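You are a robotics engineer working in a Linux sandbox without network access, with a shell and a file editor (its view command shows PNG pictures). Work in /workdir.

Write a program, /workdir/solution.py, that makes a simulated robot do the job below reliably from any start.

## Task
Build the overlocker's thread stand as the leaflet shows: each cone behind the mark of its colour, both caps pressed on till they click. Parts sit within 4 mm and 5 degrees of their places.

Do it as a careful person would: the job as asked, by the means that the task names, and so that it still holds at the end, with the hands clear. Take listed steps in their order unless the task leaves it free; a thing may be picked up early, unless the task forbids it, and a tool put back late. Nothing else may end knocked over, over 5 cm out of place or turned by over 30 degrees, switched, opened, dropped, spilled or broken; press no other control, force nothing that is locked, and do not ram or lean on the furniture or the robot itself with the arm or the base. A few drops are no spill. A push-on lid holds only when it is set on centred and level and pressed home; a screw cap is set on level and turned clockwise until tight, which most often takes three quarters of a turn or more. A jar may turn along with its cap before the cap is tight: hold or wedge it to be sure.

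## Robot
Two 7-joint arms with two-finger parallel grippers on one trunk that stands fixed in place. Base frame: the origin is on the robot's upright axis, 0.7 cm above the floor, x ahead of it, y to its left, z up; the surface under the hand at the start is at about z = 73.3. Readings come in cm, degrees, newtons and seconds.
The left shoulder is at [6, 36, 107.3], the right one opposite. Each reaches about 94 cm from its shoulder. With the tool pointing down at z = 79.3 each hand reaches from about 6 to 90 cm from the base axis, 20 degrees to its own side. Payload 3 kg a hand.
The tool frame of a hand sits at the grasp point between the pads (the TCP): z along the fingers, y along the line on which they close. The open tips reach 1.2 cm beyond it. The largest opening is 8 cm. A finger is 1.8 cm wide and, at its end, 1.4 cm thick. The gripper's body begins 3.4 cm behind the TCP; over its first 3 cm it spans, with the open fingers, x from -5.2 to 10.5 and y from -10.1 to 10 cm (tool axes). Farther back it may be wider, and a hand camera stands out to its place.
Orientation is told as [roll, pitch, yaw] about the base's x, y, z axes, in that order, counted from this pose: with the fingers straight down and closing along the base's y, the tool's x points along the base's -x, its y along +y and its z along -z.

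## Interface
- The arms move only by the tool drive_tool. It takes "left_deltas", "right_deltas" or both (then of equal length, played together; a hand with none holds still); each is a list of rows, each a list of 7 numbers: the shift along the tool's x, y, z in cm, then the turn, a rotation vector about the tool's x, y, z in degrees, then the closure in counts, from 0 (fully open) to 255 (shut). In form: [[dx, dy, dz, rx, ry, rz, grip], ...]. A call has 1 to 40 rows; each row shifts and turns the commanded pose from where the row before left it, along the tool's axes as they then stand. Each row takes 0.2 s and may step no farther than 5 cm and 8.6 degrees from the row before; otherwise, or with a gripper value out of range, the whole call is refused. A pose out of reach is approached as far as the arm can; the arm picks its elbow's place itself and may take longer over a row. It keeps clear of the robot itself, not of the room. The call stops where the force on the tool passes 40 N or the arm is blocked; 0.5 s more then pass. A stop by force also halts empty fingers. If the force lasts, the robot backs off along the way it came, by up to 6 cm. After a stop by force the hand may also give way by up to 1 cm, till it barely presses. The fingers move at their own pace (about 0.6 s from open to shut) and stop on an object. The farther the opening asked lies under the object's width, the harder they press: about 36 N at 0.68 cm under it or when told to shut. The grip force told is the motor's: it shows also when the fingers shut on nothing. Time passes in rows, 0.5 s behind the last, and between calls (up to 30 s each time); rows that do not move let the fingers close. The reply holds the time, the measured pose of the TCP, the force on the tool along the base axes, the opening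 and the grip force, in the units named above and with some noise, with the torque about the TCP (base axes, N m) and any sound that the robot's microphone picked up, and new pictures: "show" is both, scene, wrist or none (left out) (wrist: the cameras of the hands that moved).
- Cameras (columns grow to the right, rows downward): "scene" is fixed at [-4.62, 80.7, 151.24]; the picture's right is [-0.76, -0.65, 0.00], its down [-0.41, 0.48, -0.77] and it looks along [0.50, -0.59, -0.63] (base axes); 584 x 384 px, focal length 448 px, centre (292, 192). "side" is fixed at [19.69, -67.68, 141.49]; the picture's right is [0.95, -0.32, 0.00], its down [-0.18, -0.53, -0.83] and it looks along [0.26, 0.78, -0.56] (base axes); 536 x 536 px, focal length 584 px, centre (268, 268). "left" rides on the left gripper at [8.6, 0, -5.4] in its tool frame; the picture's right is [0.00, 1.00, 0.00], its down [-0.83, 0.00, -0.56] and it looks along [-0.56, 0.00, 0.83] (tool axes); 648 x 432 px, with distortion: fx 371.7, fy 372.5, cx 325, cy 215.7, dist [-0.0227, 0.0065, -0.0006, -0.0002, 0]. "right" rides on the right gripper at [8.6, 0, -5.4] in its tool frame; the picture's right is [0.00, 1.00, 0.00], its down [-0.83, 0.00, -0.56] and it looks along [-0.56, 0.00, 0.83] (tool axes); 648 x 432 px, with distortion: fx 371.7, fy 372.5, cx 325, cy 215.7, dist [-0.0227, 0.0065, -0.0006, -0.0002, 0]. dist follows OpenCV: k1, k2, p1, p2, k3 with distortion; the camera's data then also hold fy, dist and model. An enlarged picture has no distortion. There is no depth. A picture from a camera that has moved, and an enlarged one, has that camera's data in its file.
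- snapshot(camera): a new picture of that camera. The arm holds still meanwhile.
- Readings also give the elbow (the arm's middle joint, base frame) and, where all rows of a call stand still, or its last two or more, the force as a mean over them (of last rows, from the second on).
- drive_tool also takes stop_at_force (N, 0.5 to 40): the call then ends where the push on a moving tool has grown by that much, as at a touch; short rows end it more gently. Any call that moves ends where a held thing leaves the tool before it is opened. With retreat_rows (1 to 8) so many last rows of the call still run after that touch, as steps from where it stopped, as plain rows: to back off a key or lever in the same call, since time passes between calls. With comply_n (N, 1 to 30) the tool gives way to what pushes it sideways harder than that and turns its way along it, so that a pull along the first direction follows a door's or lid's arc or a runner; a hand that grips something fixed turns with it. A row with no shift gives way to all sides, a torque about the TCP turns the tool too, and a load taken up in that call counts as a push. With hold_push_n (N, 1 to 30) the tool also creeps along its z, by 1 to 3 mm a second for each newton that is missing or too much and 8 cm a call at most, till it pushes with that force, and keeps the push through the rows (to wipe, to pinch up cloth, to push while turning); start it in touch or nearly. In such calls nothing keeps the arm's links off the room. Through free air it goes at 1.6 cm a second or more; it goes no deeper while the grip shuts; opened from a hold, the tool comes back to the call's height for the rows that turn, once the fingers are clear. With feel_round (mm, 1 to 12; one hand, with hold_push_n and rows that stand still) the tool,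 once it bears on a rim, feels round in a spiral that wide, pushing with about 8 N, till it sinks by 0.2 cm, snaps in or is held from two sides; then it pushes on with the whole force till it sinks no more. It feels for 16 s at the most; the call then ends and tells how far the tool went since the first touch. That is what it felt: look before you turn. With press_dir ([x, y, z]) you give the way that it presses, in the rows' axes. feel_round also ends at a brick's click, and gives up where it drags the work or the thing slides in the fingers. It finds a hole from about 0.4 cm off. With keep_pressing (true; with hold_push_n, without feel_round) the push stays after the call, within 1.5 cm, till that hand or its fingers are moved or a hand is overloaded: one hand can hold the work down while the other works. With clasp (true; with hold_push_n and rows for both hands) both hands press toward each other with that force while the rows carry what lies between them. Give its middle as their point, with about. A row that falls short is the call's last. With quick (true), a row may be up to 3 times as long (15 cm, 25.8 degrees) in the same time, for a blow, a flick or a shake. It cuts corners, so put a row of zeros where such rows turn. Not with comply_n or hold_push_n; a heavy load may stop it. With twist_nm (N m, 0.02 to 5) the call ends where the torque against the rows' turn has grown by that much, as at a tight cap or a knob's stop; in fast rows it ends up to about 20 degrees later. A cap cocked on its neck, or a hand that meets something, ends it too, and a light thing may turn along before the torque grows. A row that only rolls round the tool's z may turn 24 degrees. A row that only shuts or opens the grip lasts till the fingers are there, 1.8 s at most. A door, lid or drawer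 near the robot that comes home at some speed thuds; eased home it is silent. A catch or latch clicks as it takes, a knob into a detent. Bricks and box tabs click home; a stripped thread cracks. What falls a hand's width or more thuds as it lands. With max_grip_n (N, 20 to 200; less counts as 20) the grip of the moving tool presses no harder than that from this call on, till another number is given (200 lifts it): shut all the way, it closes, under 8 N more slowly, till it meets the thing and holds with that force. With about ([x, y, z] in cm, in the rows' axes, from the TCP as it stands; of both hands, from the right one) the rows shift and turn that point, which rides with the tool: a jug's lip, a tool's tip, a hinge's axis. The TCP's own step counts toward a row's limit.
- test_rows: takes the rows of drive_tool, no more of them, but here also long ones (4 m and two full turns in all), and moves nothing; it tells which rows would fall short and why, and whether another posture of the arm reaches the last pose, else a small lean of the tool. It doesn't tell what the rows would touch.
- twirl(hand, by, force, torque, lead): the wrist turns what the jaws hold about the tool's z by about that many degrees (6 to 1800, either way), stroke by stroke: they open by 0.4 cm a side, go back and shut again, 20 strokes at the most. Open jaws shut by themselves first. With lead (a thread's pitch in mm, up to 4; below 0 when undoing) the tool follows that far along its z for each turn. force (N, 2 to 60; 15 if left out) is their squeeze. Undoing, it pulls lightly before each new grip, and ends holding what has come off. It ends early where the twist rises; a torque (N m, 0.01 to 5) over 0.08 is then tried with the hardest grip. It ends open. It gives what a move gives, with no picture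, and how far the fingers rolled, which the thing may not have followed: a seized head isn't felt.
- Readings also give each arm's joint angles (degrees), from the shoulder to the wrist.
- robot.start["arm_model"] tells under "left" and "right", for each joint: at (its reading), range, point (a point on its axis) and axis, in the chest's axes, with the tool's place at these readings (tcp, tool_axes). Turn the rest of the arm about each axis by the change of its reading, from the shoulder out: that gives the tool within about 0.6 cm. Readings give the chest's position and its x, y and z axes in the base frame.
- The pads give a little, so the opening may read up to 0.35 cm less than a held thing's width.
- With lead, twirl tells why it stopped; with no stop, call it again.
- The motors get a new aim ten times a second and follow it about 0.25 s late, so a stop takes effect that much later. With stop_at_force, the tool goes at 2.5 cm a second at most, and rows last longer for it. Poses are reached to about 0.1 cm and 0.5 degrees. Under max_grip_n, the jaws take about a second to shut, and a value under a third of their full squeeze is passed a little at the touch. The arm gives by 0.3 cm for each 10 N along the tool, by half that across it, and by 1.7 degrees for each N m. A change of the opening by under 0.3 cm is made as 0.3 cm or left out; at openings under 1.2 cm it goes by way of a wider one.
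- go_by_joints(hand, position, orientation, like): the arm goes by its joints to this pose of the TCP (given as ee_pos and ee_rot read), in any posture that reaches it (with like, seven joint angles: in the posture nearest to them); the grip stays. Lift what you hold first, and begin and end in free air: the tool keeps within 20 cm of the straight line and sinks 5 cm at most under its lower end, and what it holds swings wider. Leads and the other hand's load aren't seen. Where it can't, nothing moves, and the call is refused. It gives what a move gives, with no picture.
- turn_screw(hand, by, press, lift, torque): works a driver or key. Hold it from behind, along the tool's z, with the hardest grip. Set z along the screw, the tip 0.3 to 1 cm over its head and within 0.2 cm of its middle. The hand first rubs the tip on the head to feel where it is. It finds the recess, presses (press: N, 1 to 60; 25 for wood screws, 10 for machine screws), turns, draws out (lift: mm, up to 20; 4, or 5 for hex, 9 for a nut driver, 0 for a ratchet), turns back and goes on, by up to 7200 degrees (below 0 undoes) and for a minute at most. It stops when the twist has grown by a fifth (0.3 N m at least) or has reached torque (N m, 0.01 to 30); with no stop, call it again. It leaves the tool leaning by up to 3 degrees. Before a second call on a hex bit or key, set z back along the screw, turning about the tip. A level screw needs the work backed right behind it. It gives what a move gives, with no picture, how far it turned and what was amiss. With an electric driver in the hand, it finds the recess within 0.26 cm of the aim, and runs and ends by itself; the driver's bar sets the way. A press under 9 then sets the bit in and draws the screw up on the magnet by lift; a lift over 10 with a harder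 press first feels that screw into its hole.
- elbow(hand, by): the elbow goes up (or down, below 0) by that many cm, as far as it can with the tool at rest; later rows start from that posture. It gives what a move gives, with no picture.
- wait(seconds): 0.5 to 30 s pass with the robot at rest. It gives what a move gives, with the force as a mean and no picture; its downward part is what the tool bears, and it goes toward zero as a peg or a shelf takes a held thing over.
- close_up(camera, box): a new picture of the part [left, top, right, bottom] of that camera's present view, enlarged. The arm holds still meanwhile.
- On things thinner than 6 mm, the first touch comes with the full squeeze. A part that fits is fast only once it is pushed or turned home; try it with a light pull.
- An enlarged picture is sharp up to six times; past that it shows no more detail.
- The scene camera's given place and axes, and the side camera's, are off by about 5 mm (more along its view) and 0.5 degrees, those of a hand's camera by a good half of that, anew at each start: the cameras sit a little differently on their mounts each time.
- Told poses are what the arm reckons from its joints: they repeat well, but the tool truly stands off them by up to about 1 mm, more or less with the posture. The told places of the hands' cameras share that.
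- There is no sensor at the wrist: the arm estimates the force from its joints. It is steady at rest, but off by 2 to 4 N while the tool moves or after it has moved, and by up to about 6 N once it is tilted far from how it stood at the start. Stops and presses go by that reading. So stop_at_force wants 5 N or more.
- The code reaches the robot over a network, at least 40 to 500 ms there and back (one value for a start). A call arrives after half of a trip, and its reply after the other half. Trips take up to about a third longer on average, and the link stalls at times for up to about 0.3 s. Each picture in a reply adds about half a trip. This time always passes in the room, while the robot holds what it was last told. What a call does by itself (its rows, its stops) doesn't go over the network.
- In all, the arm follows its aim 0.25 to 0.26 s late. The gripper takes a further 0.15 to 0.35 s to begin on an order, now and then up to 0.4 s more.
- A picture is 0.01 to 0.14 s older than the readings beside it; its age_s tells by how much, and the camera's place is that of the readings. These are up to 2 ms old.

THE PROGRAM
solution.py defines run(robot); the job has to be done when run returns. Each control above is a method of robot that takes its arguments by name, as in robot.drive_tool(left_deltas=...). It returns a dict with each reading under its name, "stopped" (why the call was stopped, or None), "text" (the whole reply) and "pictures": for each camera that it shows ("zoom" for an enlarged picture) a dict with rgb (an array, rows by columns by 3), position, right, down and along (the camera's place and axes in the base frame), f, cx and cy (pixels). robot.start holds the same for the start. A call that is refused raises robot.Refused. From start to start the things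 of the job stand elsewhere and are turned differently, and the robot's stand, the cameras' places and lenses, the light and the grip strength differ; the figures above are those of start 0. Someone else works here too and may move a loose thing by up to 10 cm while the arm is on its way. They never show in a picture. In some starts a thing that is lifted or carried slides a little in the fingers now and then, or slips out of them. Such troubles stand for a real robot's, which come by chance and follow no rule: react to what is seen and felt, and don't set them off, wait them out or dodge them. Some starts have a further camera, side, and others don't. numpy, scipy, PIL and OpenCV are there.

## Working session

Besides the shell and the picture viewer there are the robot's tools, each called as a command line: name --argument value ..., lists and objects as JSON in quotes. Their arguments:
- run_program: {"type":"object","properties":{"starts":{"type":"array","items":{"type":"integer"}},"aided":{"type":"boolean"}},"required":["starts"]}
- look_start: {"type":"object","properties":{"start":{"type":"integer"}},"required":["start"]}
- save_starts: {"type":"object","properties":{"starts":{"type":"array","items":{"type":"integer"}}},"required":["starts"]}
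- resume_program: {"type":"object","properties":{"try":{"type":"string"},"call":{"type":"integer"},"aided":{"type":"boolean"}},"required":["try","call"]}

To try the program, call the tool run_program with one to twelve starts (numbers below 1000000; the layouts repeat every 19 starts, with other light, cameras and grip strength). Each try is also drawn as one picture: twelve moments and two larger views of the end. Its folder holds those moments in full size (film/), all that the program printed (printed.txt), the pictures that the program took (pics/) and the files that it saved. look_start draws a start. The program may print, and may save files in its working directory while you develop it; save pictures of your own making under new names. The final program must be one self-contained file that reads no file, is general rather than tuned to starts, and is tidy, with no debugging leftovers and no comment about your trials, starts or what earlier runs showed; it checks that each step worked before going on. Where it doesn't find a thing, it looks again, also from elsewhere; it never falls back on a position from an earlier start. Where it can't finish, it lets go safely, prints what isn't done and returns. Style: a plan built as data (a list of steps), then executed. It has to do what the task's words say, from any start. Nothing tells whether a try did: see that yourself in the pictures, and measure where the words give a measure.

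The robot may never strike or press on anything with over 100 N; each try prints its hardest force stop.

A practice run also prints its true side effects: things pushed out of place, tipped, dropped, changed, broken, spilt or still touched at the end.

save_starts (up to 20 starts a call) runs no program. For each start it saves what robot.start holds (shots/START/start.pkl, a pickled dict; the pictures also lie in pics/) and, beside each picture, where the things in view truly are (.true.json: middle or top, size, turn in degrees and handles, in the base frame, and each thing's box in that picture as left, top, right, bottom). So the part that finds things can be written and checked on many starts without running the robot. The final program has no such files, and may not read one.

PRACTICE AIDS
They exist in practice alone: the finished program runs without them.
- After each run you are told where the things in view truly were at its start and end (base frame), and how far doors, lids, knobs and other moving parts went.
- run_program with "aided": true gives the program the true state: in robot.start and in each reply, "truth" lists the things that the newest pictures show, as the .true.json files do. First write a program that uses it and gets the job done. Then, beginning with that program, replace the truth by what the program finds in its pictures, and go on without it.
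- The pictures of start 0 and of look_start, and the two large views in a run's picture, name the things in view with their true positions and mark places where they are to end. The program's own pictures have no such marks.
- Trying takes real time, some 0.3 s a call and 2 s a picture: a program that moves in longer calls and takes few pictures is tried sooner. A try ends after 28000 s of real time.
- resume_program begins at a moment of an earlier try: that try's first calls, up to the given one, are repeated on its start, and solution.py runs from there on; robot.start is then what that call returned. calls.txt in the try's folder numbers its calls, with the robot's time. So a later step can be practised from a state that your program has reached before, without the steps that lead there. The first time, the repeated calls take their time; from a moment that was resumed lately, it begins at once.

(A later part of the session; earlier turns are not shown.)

View /workdir/v/a.jpg

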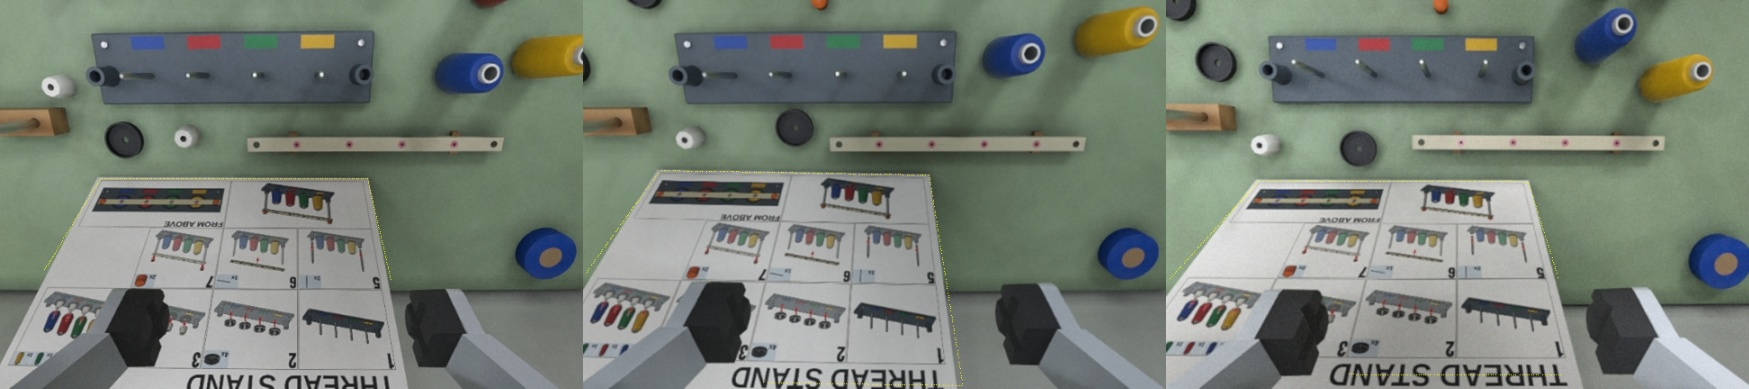

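run_program --starts '[38,39,40,41,42,43,44,45,46]' --aided true

```text
start 38: the program ran to its end; ended at 824 s after 360 calls; force stops 0; side effects: none; picture: runs/010_start38/film.png
truly, at the start (base frame, cm): cone dish middle [41.9, 23.6, 74.3], turned 18.0 degrees; cone adapter middle [32.6, 18.8, 75.3], turned -53.0 degrees; overlock cone middle [48.0, 58.9, 78.9], turned -104.0 degrees; cone dish middle [60.1, -23.8, 74.3], turned -92.0 degrees; cone adapter middle [51.7, -13.5, 75.3], turned 61.0 degrees; overlock cone middle [31.4, 41.3, 78.9], turned -162.0 degrees; cone dish middle [62.5, 1.8, 74.3], turned -158.0 degrees; cone adapter middle [33.0, 10.4, 75.3], turned 169.0 degrees; overlock cone middle [37.8, 54.9, 78.9], turned -104.0 degrees; cone dish middle [37.6, -4.8, 74.3], turned 44.0 degrees; cone adapter middle [37.5, -16.8, 75.3], turned 94.0 degrees; overlock cone middle [50.8, 47.4, 78.9], turned -74.0 degrees; stand mast middle [62.9, -6.1, 83.4], turned -80.0 degrees; stand mast middle [64.0, -12.4, 83.4], turned -80.0 degrees; thread guide rail middle [58.2, 41.6, 75.4], turned -80.0 degrees; mast cap middle [39.1, 37.3, 74.7], turned 128.0 degrees
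truly, at the end (base frame, cm): cone dish middle [50.3, 31.5, 75.7], turned 28.0 degrees; cone adapter middle [50.3, 31.5, 77.1], turned -13.0 degrees; overlock cone middle [50.4, 31.5, 80.7], turned -139.0 degrees; cone dish middle [52.9, 16.5, 75.7], turned -112.0 degrees; cone adapter middle [52.9, 16.5, 77.1], turned 116.0 degrees; overlock cone middle [51.7, 24.0, 80.7], turned 178.0 degrees; cone dish middle [54.2, 9.0, 75.7], turned -178.0 degrees; cone adapter middle [51.6, 24.0, 77.1], turned -137.0 degrees; overlock cone middle [53.0, 16.5, 80.7], turned -79.0 degrees; cone dish middle [51.6, 24.0, 75.7], turned 99.0 degrees; cone adapter middle [54.2, 9.0, 77.1], turned 163.0 degrees; overlock cone middle [54.1, 9.1, 80.7], turned -109.0 degrees; stand mast middle [49.3, 37.2, 84.4], turned -34.0 degrees; stand mast middle [55.2, 3.3, 84.4], turned -35.0 degrees; thread guide rail middle [52.3, 20.2, 92.1], turned 100.0 degrees; mast cap middle [49.3, 37.2, 93.6], turned 168.0 degrees

start 39: the program ran to its end; ended at 786 s after 368 calls; force stops 0; side effects: none; picture: runs/010_start39/film.png
truly, at the start (base frame, cm): cone dish middle [80.8, -24.6, 74.1], turned 119.0 degrees; cone adapter middle [68.5, -8.1, 75.1], turned 168.0 degrees; overlock cone middle [56.2, 56.2, 78.8], turned 63.0 degrees; cone dish middle [75.1, 0.4, 74.1], turned 169.0 degrees; cone adapter middle [54.7, -7.0, 75.1], turned -60.0 degrees; overlock cone middle [40.4, 38.4, 78.8], turned -84.0 degrees; cone dish middle [44.0, 10.1, 74.1], turned 152.0 degrees; cone adapter middle [52.6, 0.3, 75.1], turned -45.0 degrees; overlock cone middle [48.5, 47.8, 78.8], turned -80.0 degrees; cone dish middle [64.9, -20.9, 74.1], turned 2.0 degrees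; cone adapter middle [73.2, 10.0, 75.1], turned -10.0 degrees; overlock cone middle [59.6, 46.2, 78.8], turned -113.0 degrees; stand mast middle [73.6, -10.5, 83.2], turned -82.0 degrees; stand mast middle [74.5, -16.9, 83.2], turned -82.0 degrees; thread guide rail middle [70.5, 37.3, 75.2], turned -82.0 degrees; mast cap middle [48.8, 28.3, 74.5], turned 179.0 degrees
truly, at the end (base frame, cm): cone dish middle [65.4, 4.9, 75.5], turned 157.0 degrees; overlock cone middle [62.3, 27.5, 80.6], turned 25.0 degrees; cone dish middle [63.3, 19.9, 75.5], turned 131.0 degrees; cone adapter middle [64.4, 12.4, 76.9], turned -3.0 degrees; overlock cone middle [63.3, 19.9, 80.6], turned -31.0 degrees; cone dish middle [62.3, 27.4, 75.5], turned -170.0 degrees; cone adapter middle [63.4, 20.0, 76.9], turned -38.0 degrees; overlock cone middle [64.5, 12.4, 80.6], turned -58.0 degrees; cone dish middle [64.4, 12.4, 75.5], turned 21.0 degrees; cone adapter middle [62.3, 27.5, 76.9], turned -3.0 degrees; overlock cone middle [65.4, 4.9, 80.6], turned -150.0 degrees; stand mast middle [61.5, 33.2, 84.2], turned -8.0 degrees; stand mast middle [66.2, -0.9, 84.2], turned -97.0 degrees; thread guide rail middle [63.9, 16.1, 91.9], turned 98.0 degrees; mast cap middle [61.5, 33.2, 93.5], turned -159.0 degrees; mast cap middle [66.2, -0.9, 93.5], turned -141.0 degrees

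start 40: the program ran to its end; ended at 997 s after 419 calls; force stops 0; side effects: none; picture: runs/010_start40/film.png
truly, at the start (base frame, cm): cone dish middle [41.6, 2.8, 74.1], turned -133.0 degrees; cone adapter middle [48.8, 17.5, 75.1], turned -118.0 degrees; overlock cone middle [62.9, 58.3, 78.8], turned -81.0 degrees; cone dish middle [70.8, -25.5, 74.1], turned -33.0 degrees; cone adapter middle [37.4, 42.2, 75.1], turned -93.0 degrees; overlock cone middle [44.2, 49.0, 78.8], turned -98.0 degrees; cone dish middle [71.9, -13.4, 74.1], turned 146.0 degrees; cone adapter middle [39.3, -13.7, 75.1], turned 101.0 degrees; overlock cone middle [53.9, 62.6, 78.8], turned -99.0 degrees; cone dish middle [58.1, -0.4, 74.1], turned -97.0 degrees; cone adapter middle [50.4, -0.5, 75.1], turned -138.0 degrees; overlock cone middle [57.1, 46.4, 78.8], turned 121.0 degrees; stand mast middle [62.1, -6.5, 83.2], turned -93.0 degrees; stand mast middle [61.8, -12.8, 83.2], turned -93.0 degrees; thread guide rail middle [68.0, 41.1, 75.2], turned -93.0 degrees; mast cap middle [49.0, 29.6, 74.5], turned 80.0 degrees
truly, at the end (base frame, cm): cone dish middle [58.1, 33.0, 75.5], turned 63.0 degrees; cone adapter middle [57.7, 25.4, 76.9], turned -120.0 degrees; overlock cone middle [58.1, 33.0, 80.6], turned -99.0 degrees; cone dish middle [57.0, 10.2, 75.5], turned -35.0 degrees; cone adapter middle [58.1, 33.0, 76.9], turned -96.0 degrees; overlock cone middle [57.7, 25.5, 80.6], turned -87.0 degrees; cone dish middle [57.3, 17.8, 75.5], turned 27.0 degrees; cone adapter middle [57.0, 10.2, 76.9], turned 161.0 degrees; overlock cone middle [57.4, 17.9, 80.6], turned -87.0 degrees; cone dish middle [57.7, 25.4, 75.5], turned -39.0 degrees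; cone adapter middle [57.3, 17.9, 76.9], turned -74.0 degrees; overlock cone middle [57.0, 10.3, 80.6], turned 44.0 degrees; stand mast middle [58.3, 38.8, 84.2], turned -47.0 degrees; stand mast middle [56.7, 4.4, 84.2], turned -64.0 degrees; thread guide rail middle [57.6, 21.7, 91.9], turned -93.0 degrees; mast cap middle [58.4, 38.8, 93.5], turned 91.0 degrees

start 41: the program ran to its end; ended at 417 s after 150 calls; force stops 0; side effects: none; picture: runs/010_start41/film.png
truly, at the start (base frame, cm): cone dish middle [46.9, -4.6, 73.9], turned 179.0 degrees; cone adapter middle [40.7, 8.9, 74.9], turned 39.0 degrees; overlock cone middle [50.3, 55.8, 78.6], turned -117.0 degrees; cone dish middle [67.7, -23.7, 73.9], turned 131.0 degrees; cone adapter middle [45.5, -22.9, 74.9], turned 114.0 degrees; overlock cone middle [40.8, 40.5, 78.6], turned 108.0 degrees; cone dish middle [64.6, 15.0, 73.9], turned -41.0 degrees; cone adapter middle [35.9, -1.2, 74.9], turned 155.0 degrees; overlock cone middle [39.8, 56.3, 78.6], turned -84.0 degrees; cone dish middle [57.1, -16.7, 73.9], turned 143.0 degrees; cone adapter middle [66.6, -0.1, 74.9], turned 11.0 degrees; overlock cone middle [53.7, 43.6, 78.6], turned -18.0 degrees; stand mast middle [64.5, -9.0, 83.0], turned -87.0 degrees; stand mast middle [64.8, -15.4, 83.0], turned -87.0 degrees; thread guide rail middle [65.5, 38.9, 75.0], turned -87.0 degrees; mast cap middle [38.7, 22.8, 74.3], turned 117.0 degrees
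truly, at the end (base frame, cm): cone dish middle [56.7, 18.5, 75.3], turned -98.0 degrees; cone adapter middle [40.7, 8.9, 74.9], turned 39.0 degrees; overlock cone middle [50.3, 55.8, 78.6], turned -117.0 degrees; cone dish middle [57.3, 14.6, 76.2], turned 88.0 degrees; cone adapter middle [45.5, -22.9, 74.9], turned 114.0 degrees; overlock cone middle [40.8, 40.5, 78.6], turned 108.0 degrees; cone dish middle [56.5, 29.9, 75.3], turned -68.0 degrees; cone adapter middle [35.9, -1.2, 74.9], turned 155.0 degrees; overlock cone middle [39.8, 56.3, 78.6], turned -84.0 degrees; cone dish middle [56.9, 22.4, 76.3], turned 129.0 degrees; cone adapter middle [66.6, -0.1, 74.9], turned 11.0 degrees; overlock cone middle [53.7, 43.6, 78.6], turned -18.0 degrees; stand mast middle [64.5, -9.0, 83.0], turned -87.0 degrees; stand mast middle [64.8, -15.4, 83.0], turned -87.0 degrees; thread guide rail middle [65.5, 38.9, 75.0], turned -87.0 degrees; mast cap middle [38.7, 22.8, 74.3], turned 117.0 degrees

start 42: the program ran to its end; ended at 788 s after 351 calls; force stops 0; side effects: none; picture: runs/010_start42/film.png
truly, at the start (base frame, cm): cone dish middle [69.1, -5.9, 75.0], turned 127.0 degrees; cone adapter middle [75.9, 5.7, 76.0], turned 152.0 degrees; overlock cone middle [50.7, 62.4, 79.7], turned -72.0 degrees; cone dish middle [55.3, -0.1, 75.0], turned 67.0 degrees; cone adapter middle [55.2, 16.3, 76.0], turned 66.0 degrees; overlock cone middle [43.3, 47.3, 79.7], turned -57.0 degrees; cone dish middle [59.3, -12.1, 75.0], turned -94.0 degrees; cone adapter middle [50.1, 23.7, 76.0], turned -35.0 degrees; overlock cone middle [38.5, 59.0, 79.7], turned -90.0 degrees; cone dish middle [87.5, -16.0, 75.0], turned 76.0 degrees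; cone adapter middle [42.8, 29.9, 76.0], turned -97.0 degrees; overlock cone middle [57.0, 50.7, 79.7], turned 169.0 degrees; stand mast middle [76.1, -0.7, 84.1], turned -77.0 degrees; stand mast middle [77.5, -6.9, 84.1], turned -77.0 degrees; thread guide rail middle [69.6, 43.2, 76.1], turned -77.0 degrees; mast cap middle [42.0, 37.6, 75.4], turned 69.0 degrees
truly, at the end (base frame, cm): cone dish middle [63.3, 28.8, 76.4], turned 170.0 degrees; cone adapter middle [66.6, 14.0, 77.8], turned 120.0 degrees; overlock cone middle [61.6, 36.2, 81.5], turned -90.0 degrees; cone dish middle [61.6, 36.2, 76.4], turned 124.0 degrees; cone adapter middle [64.9, 21.4, 77.8], turned 49.0 degrees; overlock cone middle [63.3, 28.7, 81.5], turned -29.0 degrees; cone dish middle [65.0, 21.4, 76.4], turned -36.0 degrees; cone adapter middle [63.3, 28.8, 77.8], turned 23.0 degrees; overlock cone middle [64.9, 21.4, 81.5], turned -152.0 degrees; cone dish middle [66.6, 14.0, 76.4], turned 104.0 degrees; cone adapter middle [61.6, 36.2, 77.8], turned -69.0 degrees; overlock cone middle [66.6, 13.9, 81.5], turned -163.0 degrees; stand mast middle [60.3, 41.9, 85.1], turned -46.0 degrees; stand mast middle [67.9, 8.3, 85.1], turned -78.0 degrees; thread guide rail middle [64.1, 25.0, 92.8], turned 102.0 degrees; mast cap middle [60.3, 41.9, 94.4], turned 82.0 degrees

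start 43: the program ran to its end; ended at 1230 s after 618 calls; force stops 0; side effects: none; picture: runs/010_start43/film.png
truly, at the start (base frame, cm): cone dish middle [60.7, -28.1, 74.8], turned -154.0 degrees; cone adapter middle [48.2, 5.0, 75.8], turned 109.0 degrees; overlock cone middle [69.9, 52.9, 79.4], turned -66.0 degrees; cone dish middle [48.3, -19.0, 74.8], turned -43.0 degrees; cone adapter middle [55.2, 14.1, 75.8], turned -123.0 degrees; overlock cone middle [50.9, 39.3, 79.4], turned -139.0 degrees; cone dish middle [74.5, 9.5, 74.8], turned 119.0 degrees; cone adapter middle [44.6, 26.5, 75.8], turned 117.0 degrees; overlock cone middle [59.9, 53.7, 79.4], turned -70.0 degrees; cone dish middle [72.9, -4.9, 74.8], turned 73.0 degrees; cone adapter middle [56.2, -6.9, 75.8], turned 19.0 degrees; overlock cone middle [60.7, 42.2, 79.4], turned 178.0 degrees; stand mast middle [71.3, -11.9, 83.9], turned -95.0 degrees; stand mast middle [70.7, -18.2, 83.9], turned -95.0 degrees; thread guide rail middle [78.5, 33.8, 75.9], turned -94.0 degrees; mast cap middle [50.3, 30.0, 75.2], turned 95.0 degrees
truly, at the end (base frame, cm): cone dish middle [66.7, 5.0, 76.2], turned -175.0 degrees; cone adapter middle [67.3, 12.5, 77.6], turned 89.0 degrees; overlock cone middle [68.4, 27.8, 81.2], turned -86.0 degrees; cone dish middle [67.3, 12.6, 76.2], turned -3.0 degrees; cone adapter middle [67.9, 20.2, 77.6], turned -113.0 degrees; overlock cone middle [67.8, 20.1, 81.2], turned -99.0 degrees; cone dish middle [68.6, 27.7, 76.2], turned 115.0 degrees; cone adapter middle [68.5, 27.7, 77.6], turned 113.0 degrees; overlock cone middle [67.3, 12.5, 81.2], turned -61.0 degrees; cone dish middle [68.0, 20.1, 76.2], turned 143.0 degrees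; cone adapter middle [66.7, 4.9, 77.6], turned -15.0 degrees; overlock cone middle [66.7, 5.0, 81.2], turned 128.0 degrees; stand mast middle [69.0, 33.5, 84.9], turned 20.0 degrees; stand mast middle [66.2, -0.8, 84.9], turned -125.0 degrees; thread guide rail middle [67.6, 16.2, 92.6], turned 86.0 degrees; mast cap middle [80.2, 25.9, 75.3], turned 126.0 degrees

start 44: the program ran to its end; ended at 876 s after 363 calls; force stops 0; side effects: none; picture: runs/010_start44/film.png
truly, at the start (base frame, cm): cone dish middle [67.1, 14.9, 74.4], turned -69.0 degrees; cone adapter middle [42.3, -12.3, 75.4], turned -39.0 degrees; overlock cone middle [46.9, 55.2, 79.1], turned -64.0 degrees; cone dish middle [53.0, -14.9, 74.4], turned -133.0 degrees; cone adapter middle [41.8, 8.0, 75.4], turned 151.0 degrees; overlock cone middle [35.2, 42.7, 79.1], turned -95.0 degrees; cone dish middle [60.0, -7.9, 74.4], turned -155.0 degrees; cone adapter middle [69.9, 1.6, 75.4], turned -48.0 degrees; overlock cone middle [30.7, 51.8, 79.1], turned -77.0 degrees; cone dish middle [62.6, -24.4, 74.4], turned -8.0 degrees; cone adapter middle [40.3, 15.3, 75.4], turned 9.0 degrees; overlock cone middle [44.4, 44.4, 79.1], turned -101.0 degrees; stand mast middle [67.9, -6.5, 83.5], turned -76.0 degrees; stand mast middle [69.5, -12.7, 83.5], turned -76.0 degrees; thread guide rail middle [59.5, 40.7, 75.5], turned -76.0 degrees; mast cap middle [35.6, 32.3, 74.8], turned -113.0 degrees
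truly, at the end (base frame, cm): cone dish middle [52.4, 30.0, 75.8], turned -70.0 degrees; cone adapter middle [58.1, 7.9, 77.2], turned 19.0 degrees; overlock cone middle [52.4, 30.0, 80.9], turned -79.0 degrees; cone dish middle [56.1, 15.3, 75.8], turned -73.0 degrees; cone adapter middle [54.3, 22.6, 77.2], turned 75.0 degrees; overlock cone middle [54.2, 22.7, 80.9], turned -125.0 degrees; cone dish middle [54.3, 22.7, 75.8], turned -111.0 degrees; cone adapter middle [56.1, 15.3, 77.2], turned -53.0 degrees; overlock cone middle [56.2, 15.3, 80.9], turned -138.0 degrees; cone dish middle [58.0, 7.9, 75.8], turned -8.0 degrees; cone adapter middle [52.4, 30.0, 77.2], turned 47.0 degrees; overlock cone middle [58.0, 8.0, 80.9], turned -132.0 degrees; stand mast middle [50.9, 35.6, 84.5], turned -31.0 degrees; stand mast middle [59.4, 2.3, 84.5], turned -76.0 degrees; thread guide rail middle [55.2, 19.0, 92.2], turned 104.0 degrees; mast cap middle [59.4, 2.3, 93.7], turned -175.0 degrees

start 45: the program ran to its end; ended at 782 s after 361 calls; force stops 0; side effects: none; picture: runs/010_start45/film.png
truly, at the start (base frame, cm): cone dish middle [74.9, -6.2, 73.8], turned -153.0 degrees; cone adapter middle [67.3, -16.7, 74.8], turned -133.0 degrees; overlock cone middle [68.3, 43.1, 78.4], turned 65.0 degrees; cone dish middle [59.0, -26.2, 73.8], turned 18.0 degrees; cone adapter middle [74.3, -15.2, 74.8], turned 98.0 degrees; overlock cone middle [50.9, 30.0, 78.4], turned -139.0 degrees; cone dish middle [81.0, -26.2, 73.8], turned 26.0 degrees; cone adapter middle [48.5, 3.6, 74.8], turned 13.0 degrees; overlock cone middle [57.1, 44.9, 78.4], turned 119.0 degrees; cone dish middle [50.0, -6.9, 73.8], turned -162.0 degrees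; cone adapter middle [57.9, 0.8, 74.8], turned -142.0 degrees; overlock cone middle [64.1, 34.3, 78.4], turned -91.0 degrees; stand mast middle [71.9, -21.8, 82.9], turned -95.0 degrees; stand mast middle [71.3, -28.2, 82.9], turned -95.0 degrees; thread guide rail middle [75.1, 24.0, 73.7], turned -95.0 degrees; mast cap middle [59.1, 28.8, 74.2], turned 100.0 degrees
truly, at the end (base frame, cm): cone dish middle [68.7, 10.2, 75.2], turned -173.0 degrees; cone adapter middle [67.4, -4.9, 76.6], turned -79.0 degrees; overlock cone middle [69.5, 17.8, 80.2], turned 44.0 degrees; cone dish middle [68.1, 2.6, 75.2], turned -3.0 degrees; cone adapter middle [68.1, 2.6, 76.6], turned 63.0 degrees; overlock cone middle [68.7, 10.0, 80.2], turned -100.0 degrees; cone dish middle [67.4, -5.0, 75.2], turned 81.0 degrees; cone adapter middle [69.5, 17.7, 76.6], turned 69.0 degrees; overlock cone middle [68.2, 2.6, 80.2], turned 68.0 degrees; cone dish middle [69.4, 17.8, 75.2], turned -107.0 degrees; cone adapter middle [68.8, 10.1, 76.6], turned -117.0 degrees; overlock cone middle [67.5, -5.1, 80.2], turned -52.0 degrees; stand mast middle [70.0, 23.5, 83.9], turned -20.0 degrees; stand mast middle [66.9, -10.7, 83.9], turned -109.0 degrees; thread guide rail middle [68.4, 6.4, 91.6], turned 85.0 degrees; mast cap middle [70.0, 23.6, 93.1], turned 109.0 degrees

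start 46: the program ran to its end; ended at 711 s after 351 calls; force stops 0; side effects: none; picture: runs/010_start46/film.png
truly, at the start (base frame, cm): cone dish middle [39.1, -10.9, 75.4], turned -138.0 degrees; cone adapter middle [42.5, -2.3, 76.4], turned 179.0 degrees; overlock cone middle [59.4, 36.3, 80.1], turned -83.0 degrees; cone dish middle [38.4, -25.0, 75.4], turned -109.0 degrees; cone adapter middle [38.4, 5.0, 76.4], turned 20.0 degrees; overlock cone middle [47.8, 22.8, 80.1], turned -78.0 degrees; cone dish middle [66.5, -39.6, 75.4], turned 125.0 degrees; cone adapter middle [64.3, -13.1, 76.4], turned -109.0 degrees; overlock cone middle [51.3, 38.5, 80.1], turned -95.0 degrees; cone dish middle [47.1, -29.3, 75.4], turned 26.0 degrees; cone adapter middle [61.8, -25.8, 76.4], turned 48.0 degrees; overlock cone middle [62.6, 23.0, 80.1], turned -126.0 degrees; stand mast middle [56.3, -31.4, 84.5], turned -102.0 degrees; stand mast middle [55.1, -37.7, 84.5], turned -102.0 degrees; thread guide rail middle [69.4, 14.7, 76.5], turned -102.0 degrees; mast cap middle [43.3, 2.9, 75.8], turned 7.0 degrees
truly, at the end (base frame, cm): cone dish middle [58.4, 8.1, 76.8], turned -89.0 degrees; cone adapter middle [56.8, 0.7, 78.2], turned -102.0 degrees; overlock cone middle [58.4, 8.2, 81.9], turned -94.0 degrees; cone dish middle [56.9, 0.7, 76.8], turned -60.0 degrees; cone adapter middle [58.4, 8.2, 78.2], turned 53.0 degrees; overlock cone middle [56.8, 0.8, 81.9], turned -104.0 degrees; cone dish middle [53.8, -14.1, 76.8], turned 158.0 degrees; cone adapter middle [55.3, -6.7, 78.2], turned -105.0 degrees; overlock cone middle [55.3, -6.7, 81.9], turned -151.0 degrees; cone dish middle [55.3, -6.7, 76.8], turned 89.0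 degrees; cone adapter middle [53.7, -14.2, 78.2], turned 1.0 degrees; overlock cone middle [53.7, -14.2, 81.9], turned -92.0 degrees; stand mast middle [59.5, 13.9, 85.5], turned -146.0 degrees; stand mast middle [52.6, -19.8, 85.5], turned -117.0 degrees; thread guide rail middle [56.1, -3.0, 93.2], turned -102.0 degrees; mast cap middle [52.6, -19.8, 94.8], turned 40.0 degrees
```

```bash
cd /workdir && ./rep.py 010 -s | cut -c1-170
```

```text
== 010_start38 17 done; snaps 2 p cpu 39
== 010_start39 17 done; snaps 2 p cpu 39
   aims 4 dish on pin 3 True [1.51, 1.51, 1.63, 1.72]
== 010_start40 17 done; snaps 2 p cpu 59
   !! dish on pin 1: the dish isn't where it was
   examine dish black v41 from 41 to 47 (array([34.63, -1.12, 74.17]), 0.85, 'tilt 0.0 err [ 0.03 -0.02  0.07] truetilt 0')
   !! dish on pin 1: the dish has slipped out of the fingers
   examine dish black v63 from 63 to 69 (array([51.41, 38.06, 75.01]), 0.8, 'tilt 21.0 err [0.01 0.06 0.01] truetilt 21')
   !! dish on pin 1: the dish is put down on a free spot
   examine dish black v82 from 82 to 88 (array([41.02, 33.57, 74.17]), 0.85, 'tilt 0.0 err [0.02 0.07 0.07] truetilt 0')
   aims 6 dish on pin 3 True [1.56, 1.69, 1.72, 1.7, 1.71, 1.73]
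== 010_start41 3 done; snaps 0 4 cpu 55
   !! dish on pin 1: the dish has slipped out of the fingers
   examine dish black v49 from 49 to 55 None
   examine dish black v57 from 57 to 63 (array([56.69, 18.52, 75.35]), 0.76, 'tilt 0.0 err [-0.01  0.02  0.05] truetilt 0')
   !! dish on pin 1: the cap is put down on a free spot
   examine cap orange v78 from 78 to 84 (array([44.14, 16.72, 73.92]), 0.86, 'tilt 179.5 err [ 5.44 -6.08 -0.38] truetilt 0')
   !! dish on pin 2: the dish isn't on its seat
   !! dish on pin 4: no hand gets at the dish
   !! dish on pin 4: no hand gets at the dish
   !! dish on pin 4: no hand gets at the dish
   !! dish on pin 4: no hand gets at the dish
   !! dish on pin 4: no hand gets at the dish
   !! dish on pin 4: no hand gets at the dish
   !! dish on pin 4: no hand gets at the dish
   !! dish on pin 4: no hand gets at the dish
   !! dish on pin 4: no hand gets at the dish
   !! dish on pin 4: no hand gets at the dish
   !! Not done: dish on pin 4, adapter on pin 1, adapter on pin 2, adapter on pin 3, adapter on pin 4, yellow cone, green cone, red cone, blue cone, left mast, right mast
== 010_start42 17 done; snaps 2 p cpu 36
== 010_start43 16 done; snaps 1 p cpu 94
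   !! dish on pin 4: the dish has slipped out of the fingers
   examine dish black v97 from 97 to 103 (array([ 63.13, -24.94,  74.81]), 0.78, 'tilt 0.0 err [0.03 0.06 0.01] truetilt 0')
   !! left mast: the mast doesn't go on
   !! left mast: the mast is put down on a free spot
   examine mast steel v361 from 361 to 367 (array([48.63, 33.2 , 74.79]), 0.92, 'tilt 89.9 err [ 0.03  0.1  -0.01] truetilt 90')
   !! left cap: the cap isn't where it was
   examine cap orange v430 from 430 to 436 (array([60.04, 21.55, 74.71]), 0.85, 'tilt 178.2 err [ 0.04 -0.05 -0.49] truetilt 0')
   !! left cap: the cap is put down on a free spot
   examine cap orange v452 from 452 to 458 (array([44.77, 19.94, 75.21]), 0.6, 'tilt 0.0 err [-0.03  0.04  0.01] truetilt 90')
   !! left cap: the cap doesn't go on
   !! left cap: the cap is put down on a free spot
   examine cap orange v528 from 528 to 534 (array([53.97, 34.61, 74.82]), 0.63, 'tilt 22.9 err [ 0.07 -0.09 -0.38] truetilt 90')
   !! left cap: the cap is put down on a free spot
   examine cap orange v548 from 548 to 554 (array([53.45, 35.05, 75.21]), 0.53, 'tilt 0.0 err [-0.05 -0.05  0.01] truetilt 90')
   !! left cap: the cap isn't on its seat
   examine cap orange v585 from 585 to 591 (array([80.23, 25.76, 75.22]), 0.86, 'tilt 144.2 err [ 0.03 -0.14 -0.08] truetilt 141')
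   !! left cap: no hand gets at the cap
   !! right cap: no hand gets at the cap
   !! right cap: no hand gets at the cap
   !! right cap: no hand gets at the cap
   !! right cap: no hand gets at the cap
   !! right cap: no hand gets at the cap
   !! right cap: no hand gets at the cap
   !! right cap: no hand gets at the cap
   !! right cap: no hand gets at the cap
   !! right cap: no hand gets at the cap
   !! right cap: no hand gets at the cap
   !! Not done: right cap
== 010_start44 17 done; snaps 2 p cpu 38
== 010_start45 17 done; snaps 2 p cpu 40
== 010_start46 17 done; snaps 2 p cpu 36
('grip', 'adapter', '') 64 [0.65 0.66 0.66] 0.74 0.94
('grip', 'cap', '') 49 [0.3  0.38 0.46] 0.77 0.97
('grip', 'cone', '') 64 [0.77 0.78 0.82] 0.95 1.0
('grip', 'dish', '') 76 [0.54 0.57 0.58] 0.725 0.93
('grip', 'mast', '') 49 [0.78 0.79 0.79] 0.91 0.98
('grip', 'rail', '') 16 [0.82 0.82 0.83] 0.855 0.91
('resting', 'adapter', 'True') 32 [0.46 0.46 0.47] 0.57 0.89
('resting', 'cap', 'False') 1 [0.] 0.0 0.0
('resting', 'cap', 'True') 20 [0.34 0.42 0.55] 0.98 1.0
('resting', 'cone', 'True') 32 [0.67 0.75 0.77] 0.805 0.88
('resting', 'dish', 'False') 1 [0.02] 0.02 0.02
('resting', 'dish', 'True') 39 [0.68 0.77 0.77] 0.93 0.98
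('resting', 'mast', 'True') 17 [0.68 0.68 0.68] 0.74 0.9
('resting', 'rail', 'True') 8 [0.89 0.89 0.91] 0.93 0.94
('seated', 'adapter', 'True') 32 [0.37 0.43 0.47] 0.595 0.76
('seated', 'cap', 'False') 6 [0.1  0.12 0.19] 0.245 0.33
('seated', 'cap', 'True') 15 [0.86 0.91 0.92] 0.94 0.97
('seated', 'cone', 'True') 32 [0.68 0.69 0.76] 0.815 0.92
('seated', 'dish', 'False') 8 [0.17 0.21 0.23] 0.45499999999999996 0.57
('seated', 'dish', 'True') 35 [0.44 0.57 0.72] 0.87 0.91
('seated', 'mast', 'True') 16 [0.7  0.71 0.75] 0.77 0.87
('seated', 'rail', 'True') 8 [0.83 0.88 0.89] 0.9 0.94
```

```bash
cd /workdir
awk '/=== left mast/,/doesn.t go on/' runs/010_start43/log.txt | head -32 | cut -c1-200 | sed 's/q \[.*\] //'
```

```text
@ === left mast cpu 35
@ take left mast [ 71.32 -11.93  83.92] tilt 0 open 2.7 lean,yaw [  0. -12.   0.] -40 cost 4.8
   #260 532.6 l11  [71.23, -12.03, 96.29] [0.1, -11.7, -40.1] F [0.4, 0.8, 0.3] w 7.97 0.0  
@ resting mast v261 sup 0.73 True tilt 0.0 err [-0.12  0.02  0.02] truetilt 0 moved [-0.14  0.05  0.  ]
   #262 534.5 l3  [71.15, -11.93, 95.24] [-0.1, -11.8, -40.1] F [0.6, 0.3, 1.0] w 2.74 0.0  
   #263 537.0 l10 {'stop_at_force': 9.0} [71.23, -11.81, 90.3] [0.0, -11.8, -40.1] F [0.4, -0.2, 0.5] w 2.74 0.1  
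   #264 538.4 l2  [71.23, -11.81, 90.26] [-0.1, -11.8, -40.1] F [0.4, -0.2, 0.3] w 1.18 29.2  
   #265 540.1 l6  [71.22, -11.84, 93.83] [-0.1, -11.8, -40.1] F [0.4, 0.0, -1.4] w 0.74 28.9  
   #266 548.9 l40  [69.18, 33.46, 107.93] [0.3, -11.7, -10.7] F [0.5, 0.8, 0.2] w 0.74 29.2  
   #267 550.6 l6  [69.23, 33.49, 99.96] [0.3, -11.6, -10.7] F [0.5, 0.5, -0.8] w 0.74 28.8  
@ grip mast v268 sup 0.84 foot [ 3.07 -0.02 15.31] axis [-11.3    0.01] tilt 0.4 err [-0.13 -0.1   2.25] truetilt 1 true-in-tool [1.58 0.1  8.42]
@ stand sup 0.76 [0.05 0.01 0.01] 0.0
   #270 552.9 l7  [69.07, 33.41, 95.73] [0.3, -11.6, -10.7] F [0.9, 1.5, 0.4] w 0.74 29.1  
@ grip mast v271 sup 0.87 foot [ 3.12 -0.05 15.28] axis [-11.47   0.21] tilt 0.1 err [-0.11 -0.08  2.23] truetilt 1 true-in-tool [1.61 0.07 8.38]
@ stand sup 0.90 [-0.01 -0.01 -0.02] 0.04
   #273 554.3 l3  [68.97, 33.36, 95.22] [0.3, -11.7, -10.7] F [1.8, 1.6, 0.5] w 0.74 28.9  
   #274 555.5 l3  [68.95, 33.38, 95.31] [0.3, -11.6, -10.7] F [1.2, 1.7, 0.1] w 0.74 29.0  
   #275 558.4 l20 {'stop_at_force': 9.0} [68.99, 33.38, 93.41] [0.2, -11.7, -10.7] F [0.2, 1.1, 1.6] w 0.74 29.1 STOP stopped in row 12 (left hand): the force on the tool
   #276 560.3 l12 {'stop_at_force': 18.0, 'comply_n': 5} [68.99, 33.36, 93.39] [0.3, -12.2, -10.7] F [-1.4, 1.3, 2.4] w 0.74 29.8 STOP stopped in row 7 (left hand): the f
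@ grip mast v277 sup 0.83 foot [ 3.2  -0.03 15.16] axis [-11.88   0.16] tilt 0.3 err [-0.07 -0.01  2.29] truetilt 1 true-in-tool [1.7  0.02 8.32]
@ stand sup 0.93 [-0.01 -0.04 -0.03] -0.0
   #279 562.0 l4  [69.03, 33.43, 95.61] [0.3, -12.2, -10.6] F [0.3, 0.8, -1.0] w 0.74 29.0  
   #280 563.1 l3  [69.06, 33.4, 95.59] [0.5, -12.0, -10.7] F [0.8, 0.2, -1.0] w 0.74 28.8  
@ grip mast v281 sup 0.91 foot [ 3.25 -0.11 15.25] axis [-11.97   0.34] tilt 0.2 err [-0.04 -0.1   2.2 ] truetilt 1 true-in-tool [1.74 0.03 8.31]
@ stand sup 0.92 [-0.01 -0.04 -0.02] 0.02
   #283 564.6 l3  [68.98, 33.35, 95.25] [0.7, -11.9, -10.7] F [0.8, 0.5, -0.2] w 0.74 29.4  
   #284 565.7 l3  [69.02, 33.27, 95.35] [0.8, -11.9, -10.7] F [0.6, 1.1, -0.5] w 0.74 28.7  
   #285 566.9 l3  [69.01, 33.28, 95.23] [0.7, -11.9, -10.7] F [0.9, 0.8, -0.3] w 0.74 29.0  
   #286 569.4 l19 {'stop_at_force': 9.0} [69.02, 33.28, 94.02] [0.7, -11.8, -10.7] F [-1.0, 1.1, -0.4] w 0.74 28.9 STOP stopped in row 10 (left hand): the force on the to
@ grip mast v287 sup 0.86 foot [ 3.09 -0.06 15.18] axis [-11.47   0.22] tilt 0.5 err [-0.04 -0.08  2.33] truetilt 1 true-in-tool [1.69 0.03 8.35]
@ stand sup 0.89 [ 0.02 -0.04 -0.02] 0.01
   #289 570.8 l3  [69.01, 33.26, 95.62] [0.7, -11.9, -10.7] F [0.6, 0.6, -1.6] w 0.74 28.8  
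```

```bash
cd /workdir && ls && wc -l src/*.py
```

```text
an1.py
arm0.py
base.py
build.py
cal0.py
cal1.pkl
cal1.py
col.py
cov.py
ed.py
leaf.py
lib.py
lst.py
meas.py
mont.py
off.py
old
pics
rep.py
runs
shots
solution.py
src
src_dev
start0
t1.py
t10.py
t11.py
t12.py
t13.py
t14.py
t15.py
t2.py
t3.py
t4.py
t5.py
t6.py
t7.py
t8.py
t9.py
v
   19 src/0_head.py
   91 src/1_geometry.py
  263 src/2_pictures.py
  114 src/3_things.py
  243 src/4_finding.py
  257 src/5_arm.py
  192 src/6_room.py
   34 src/7_plan.py
  541 src/8_job.py
 1754 total
```

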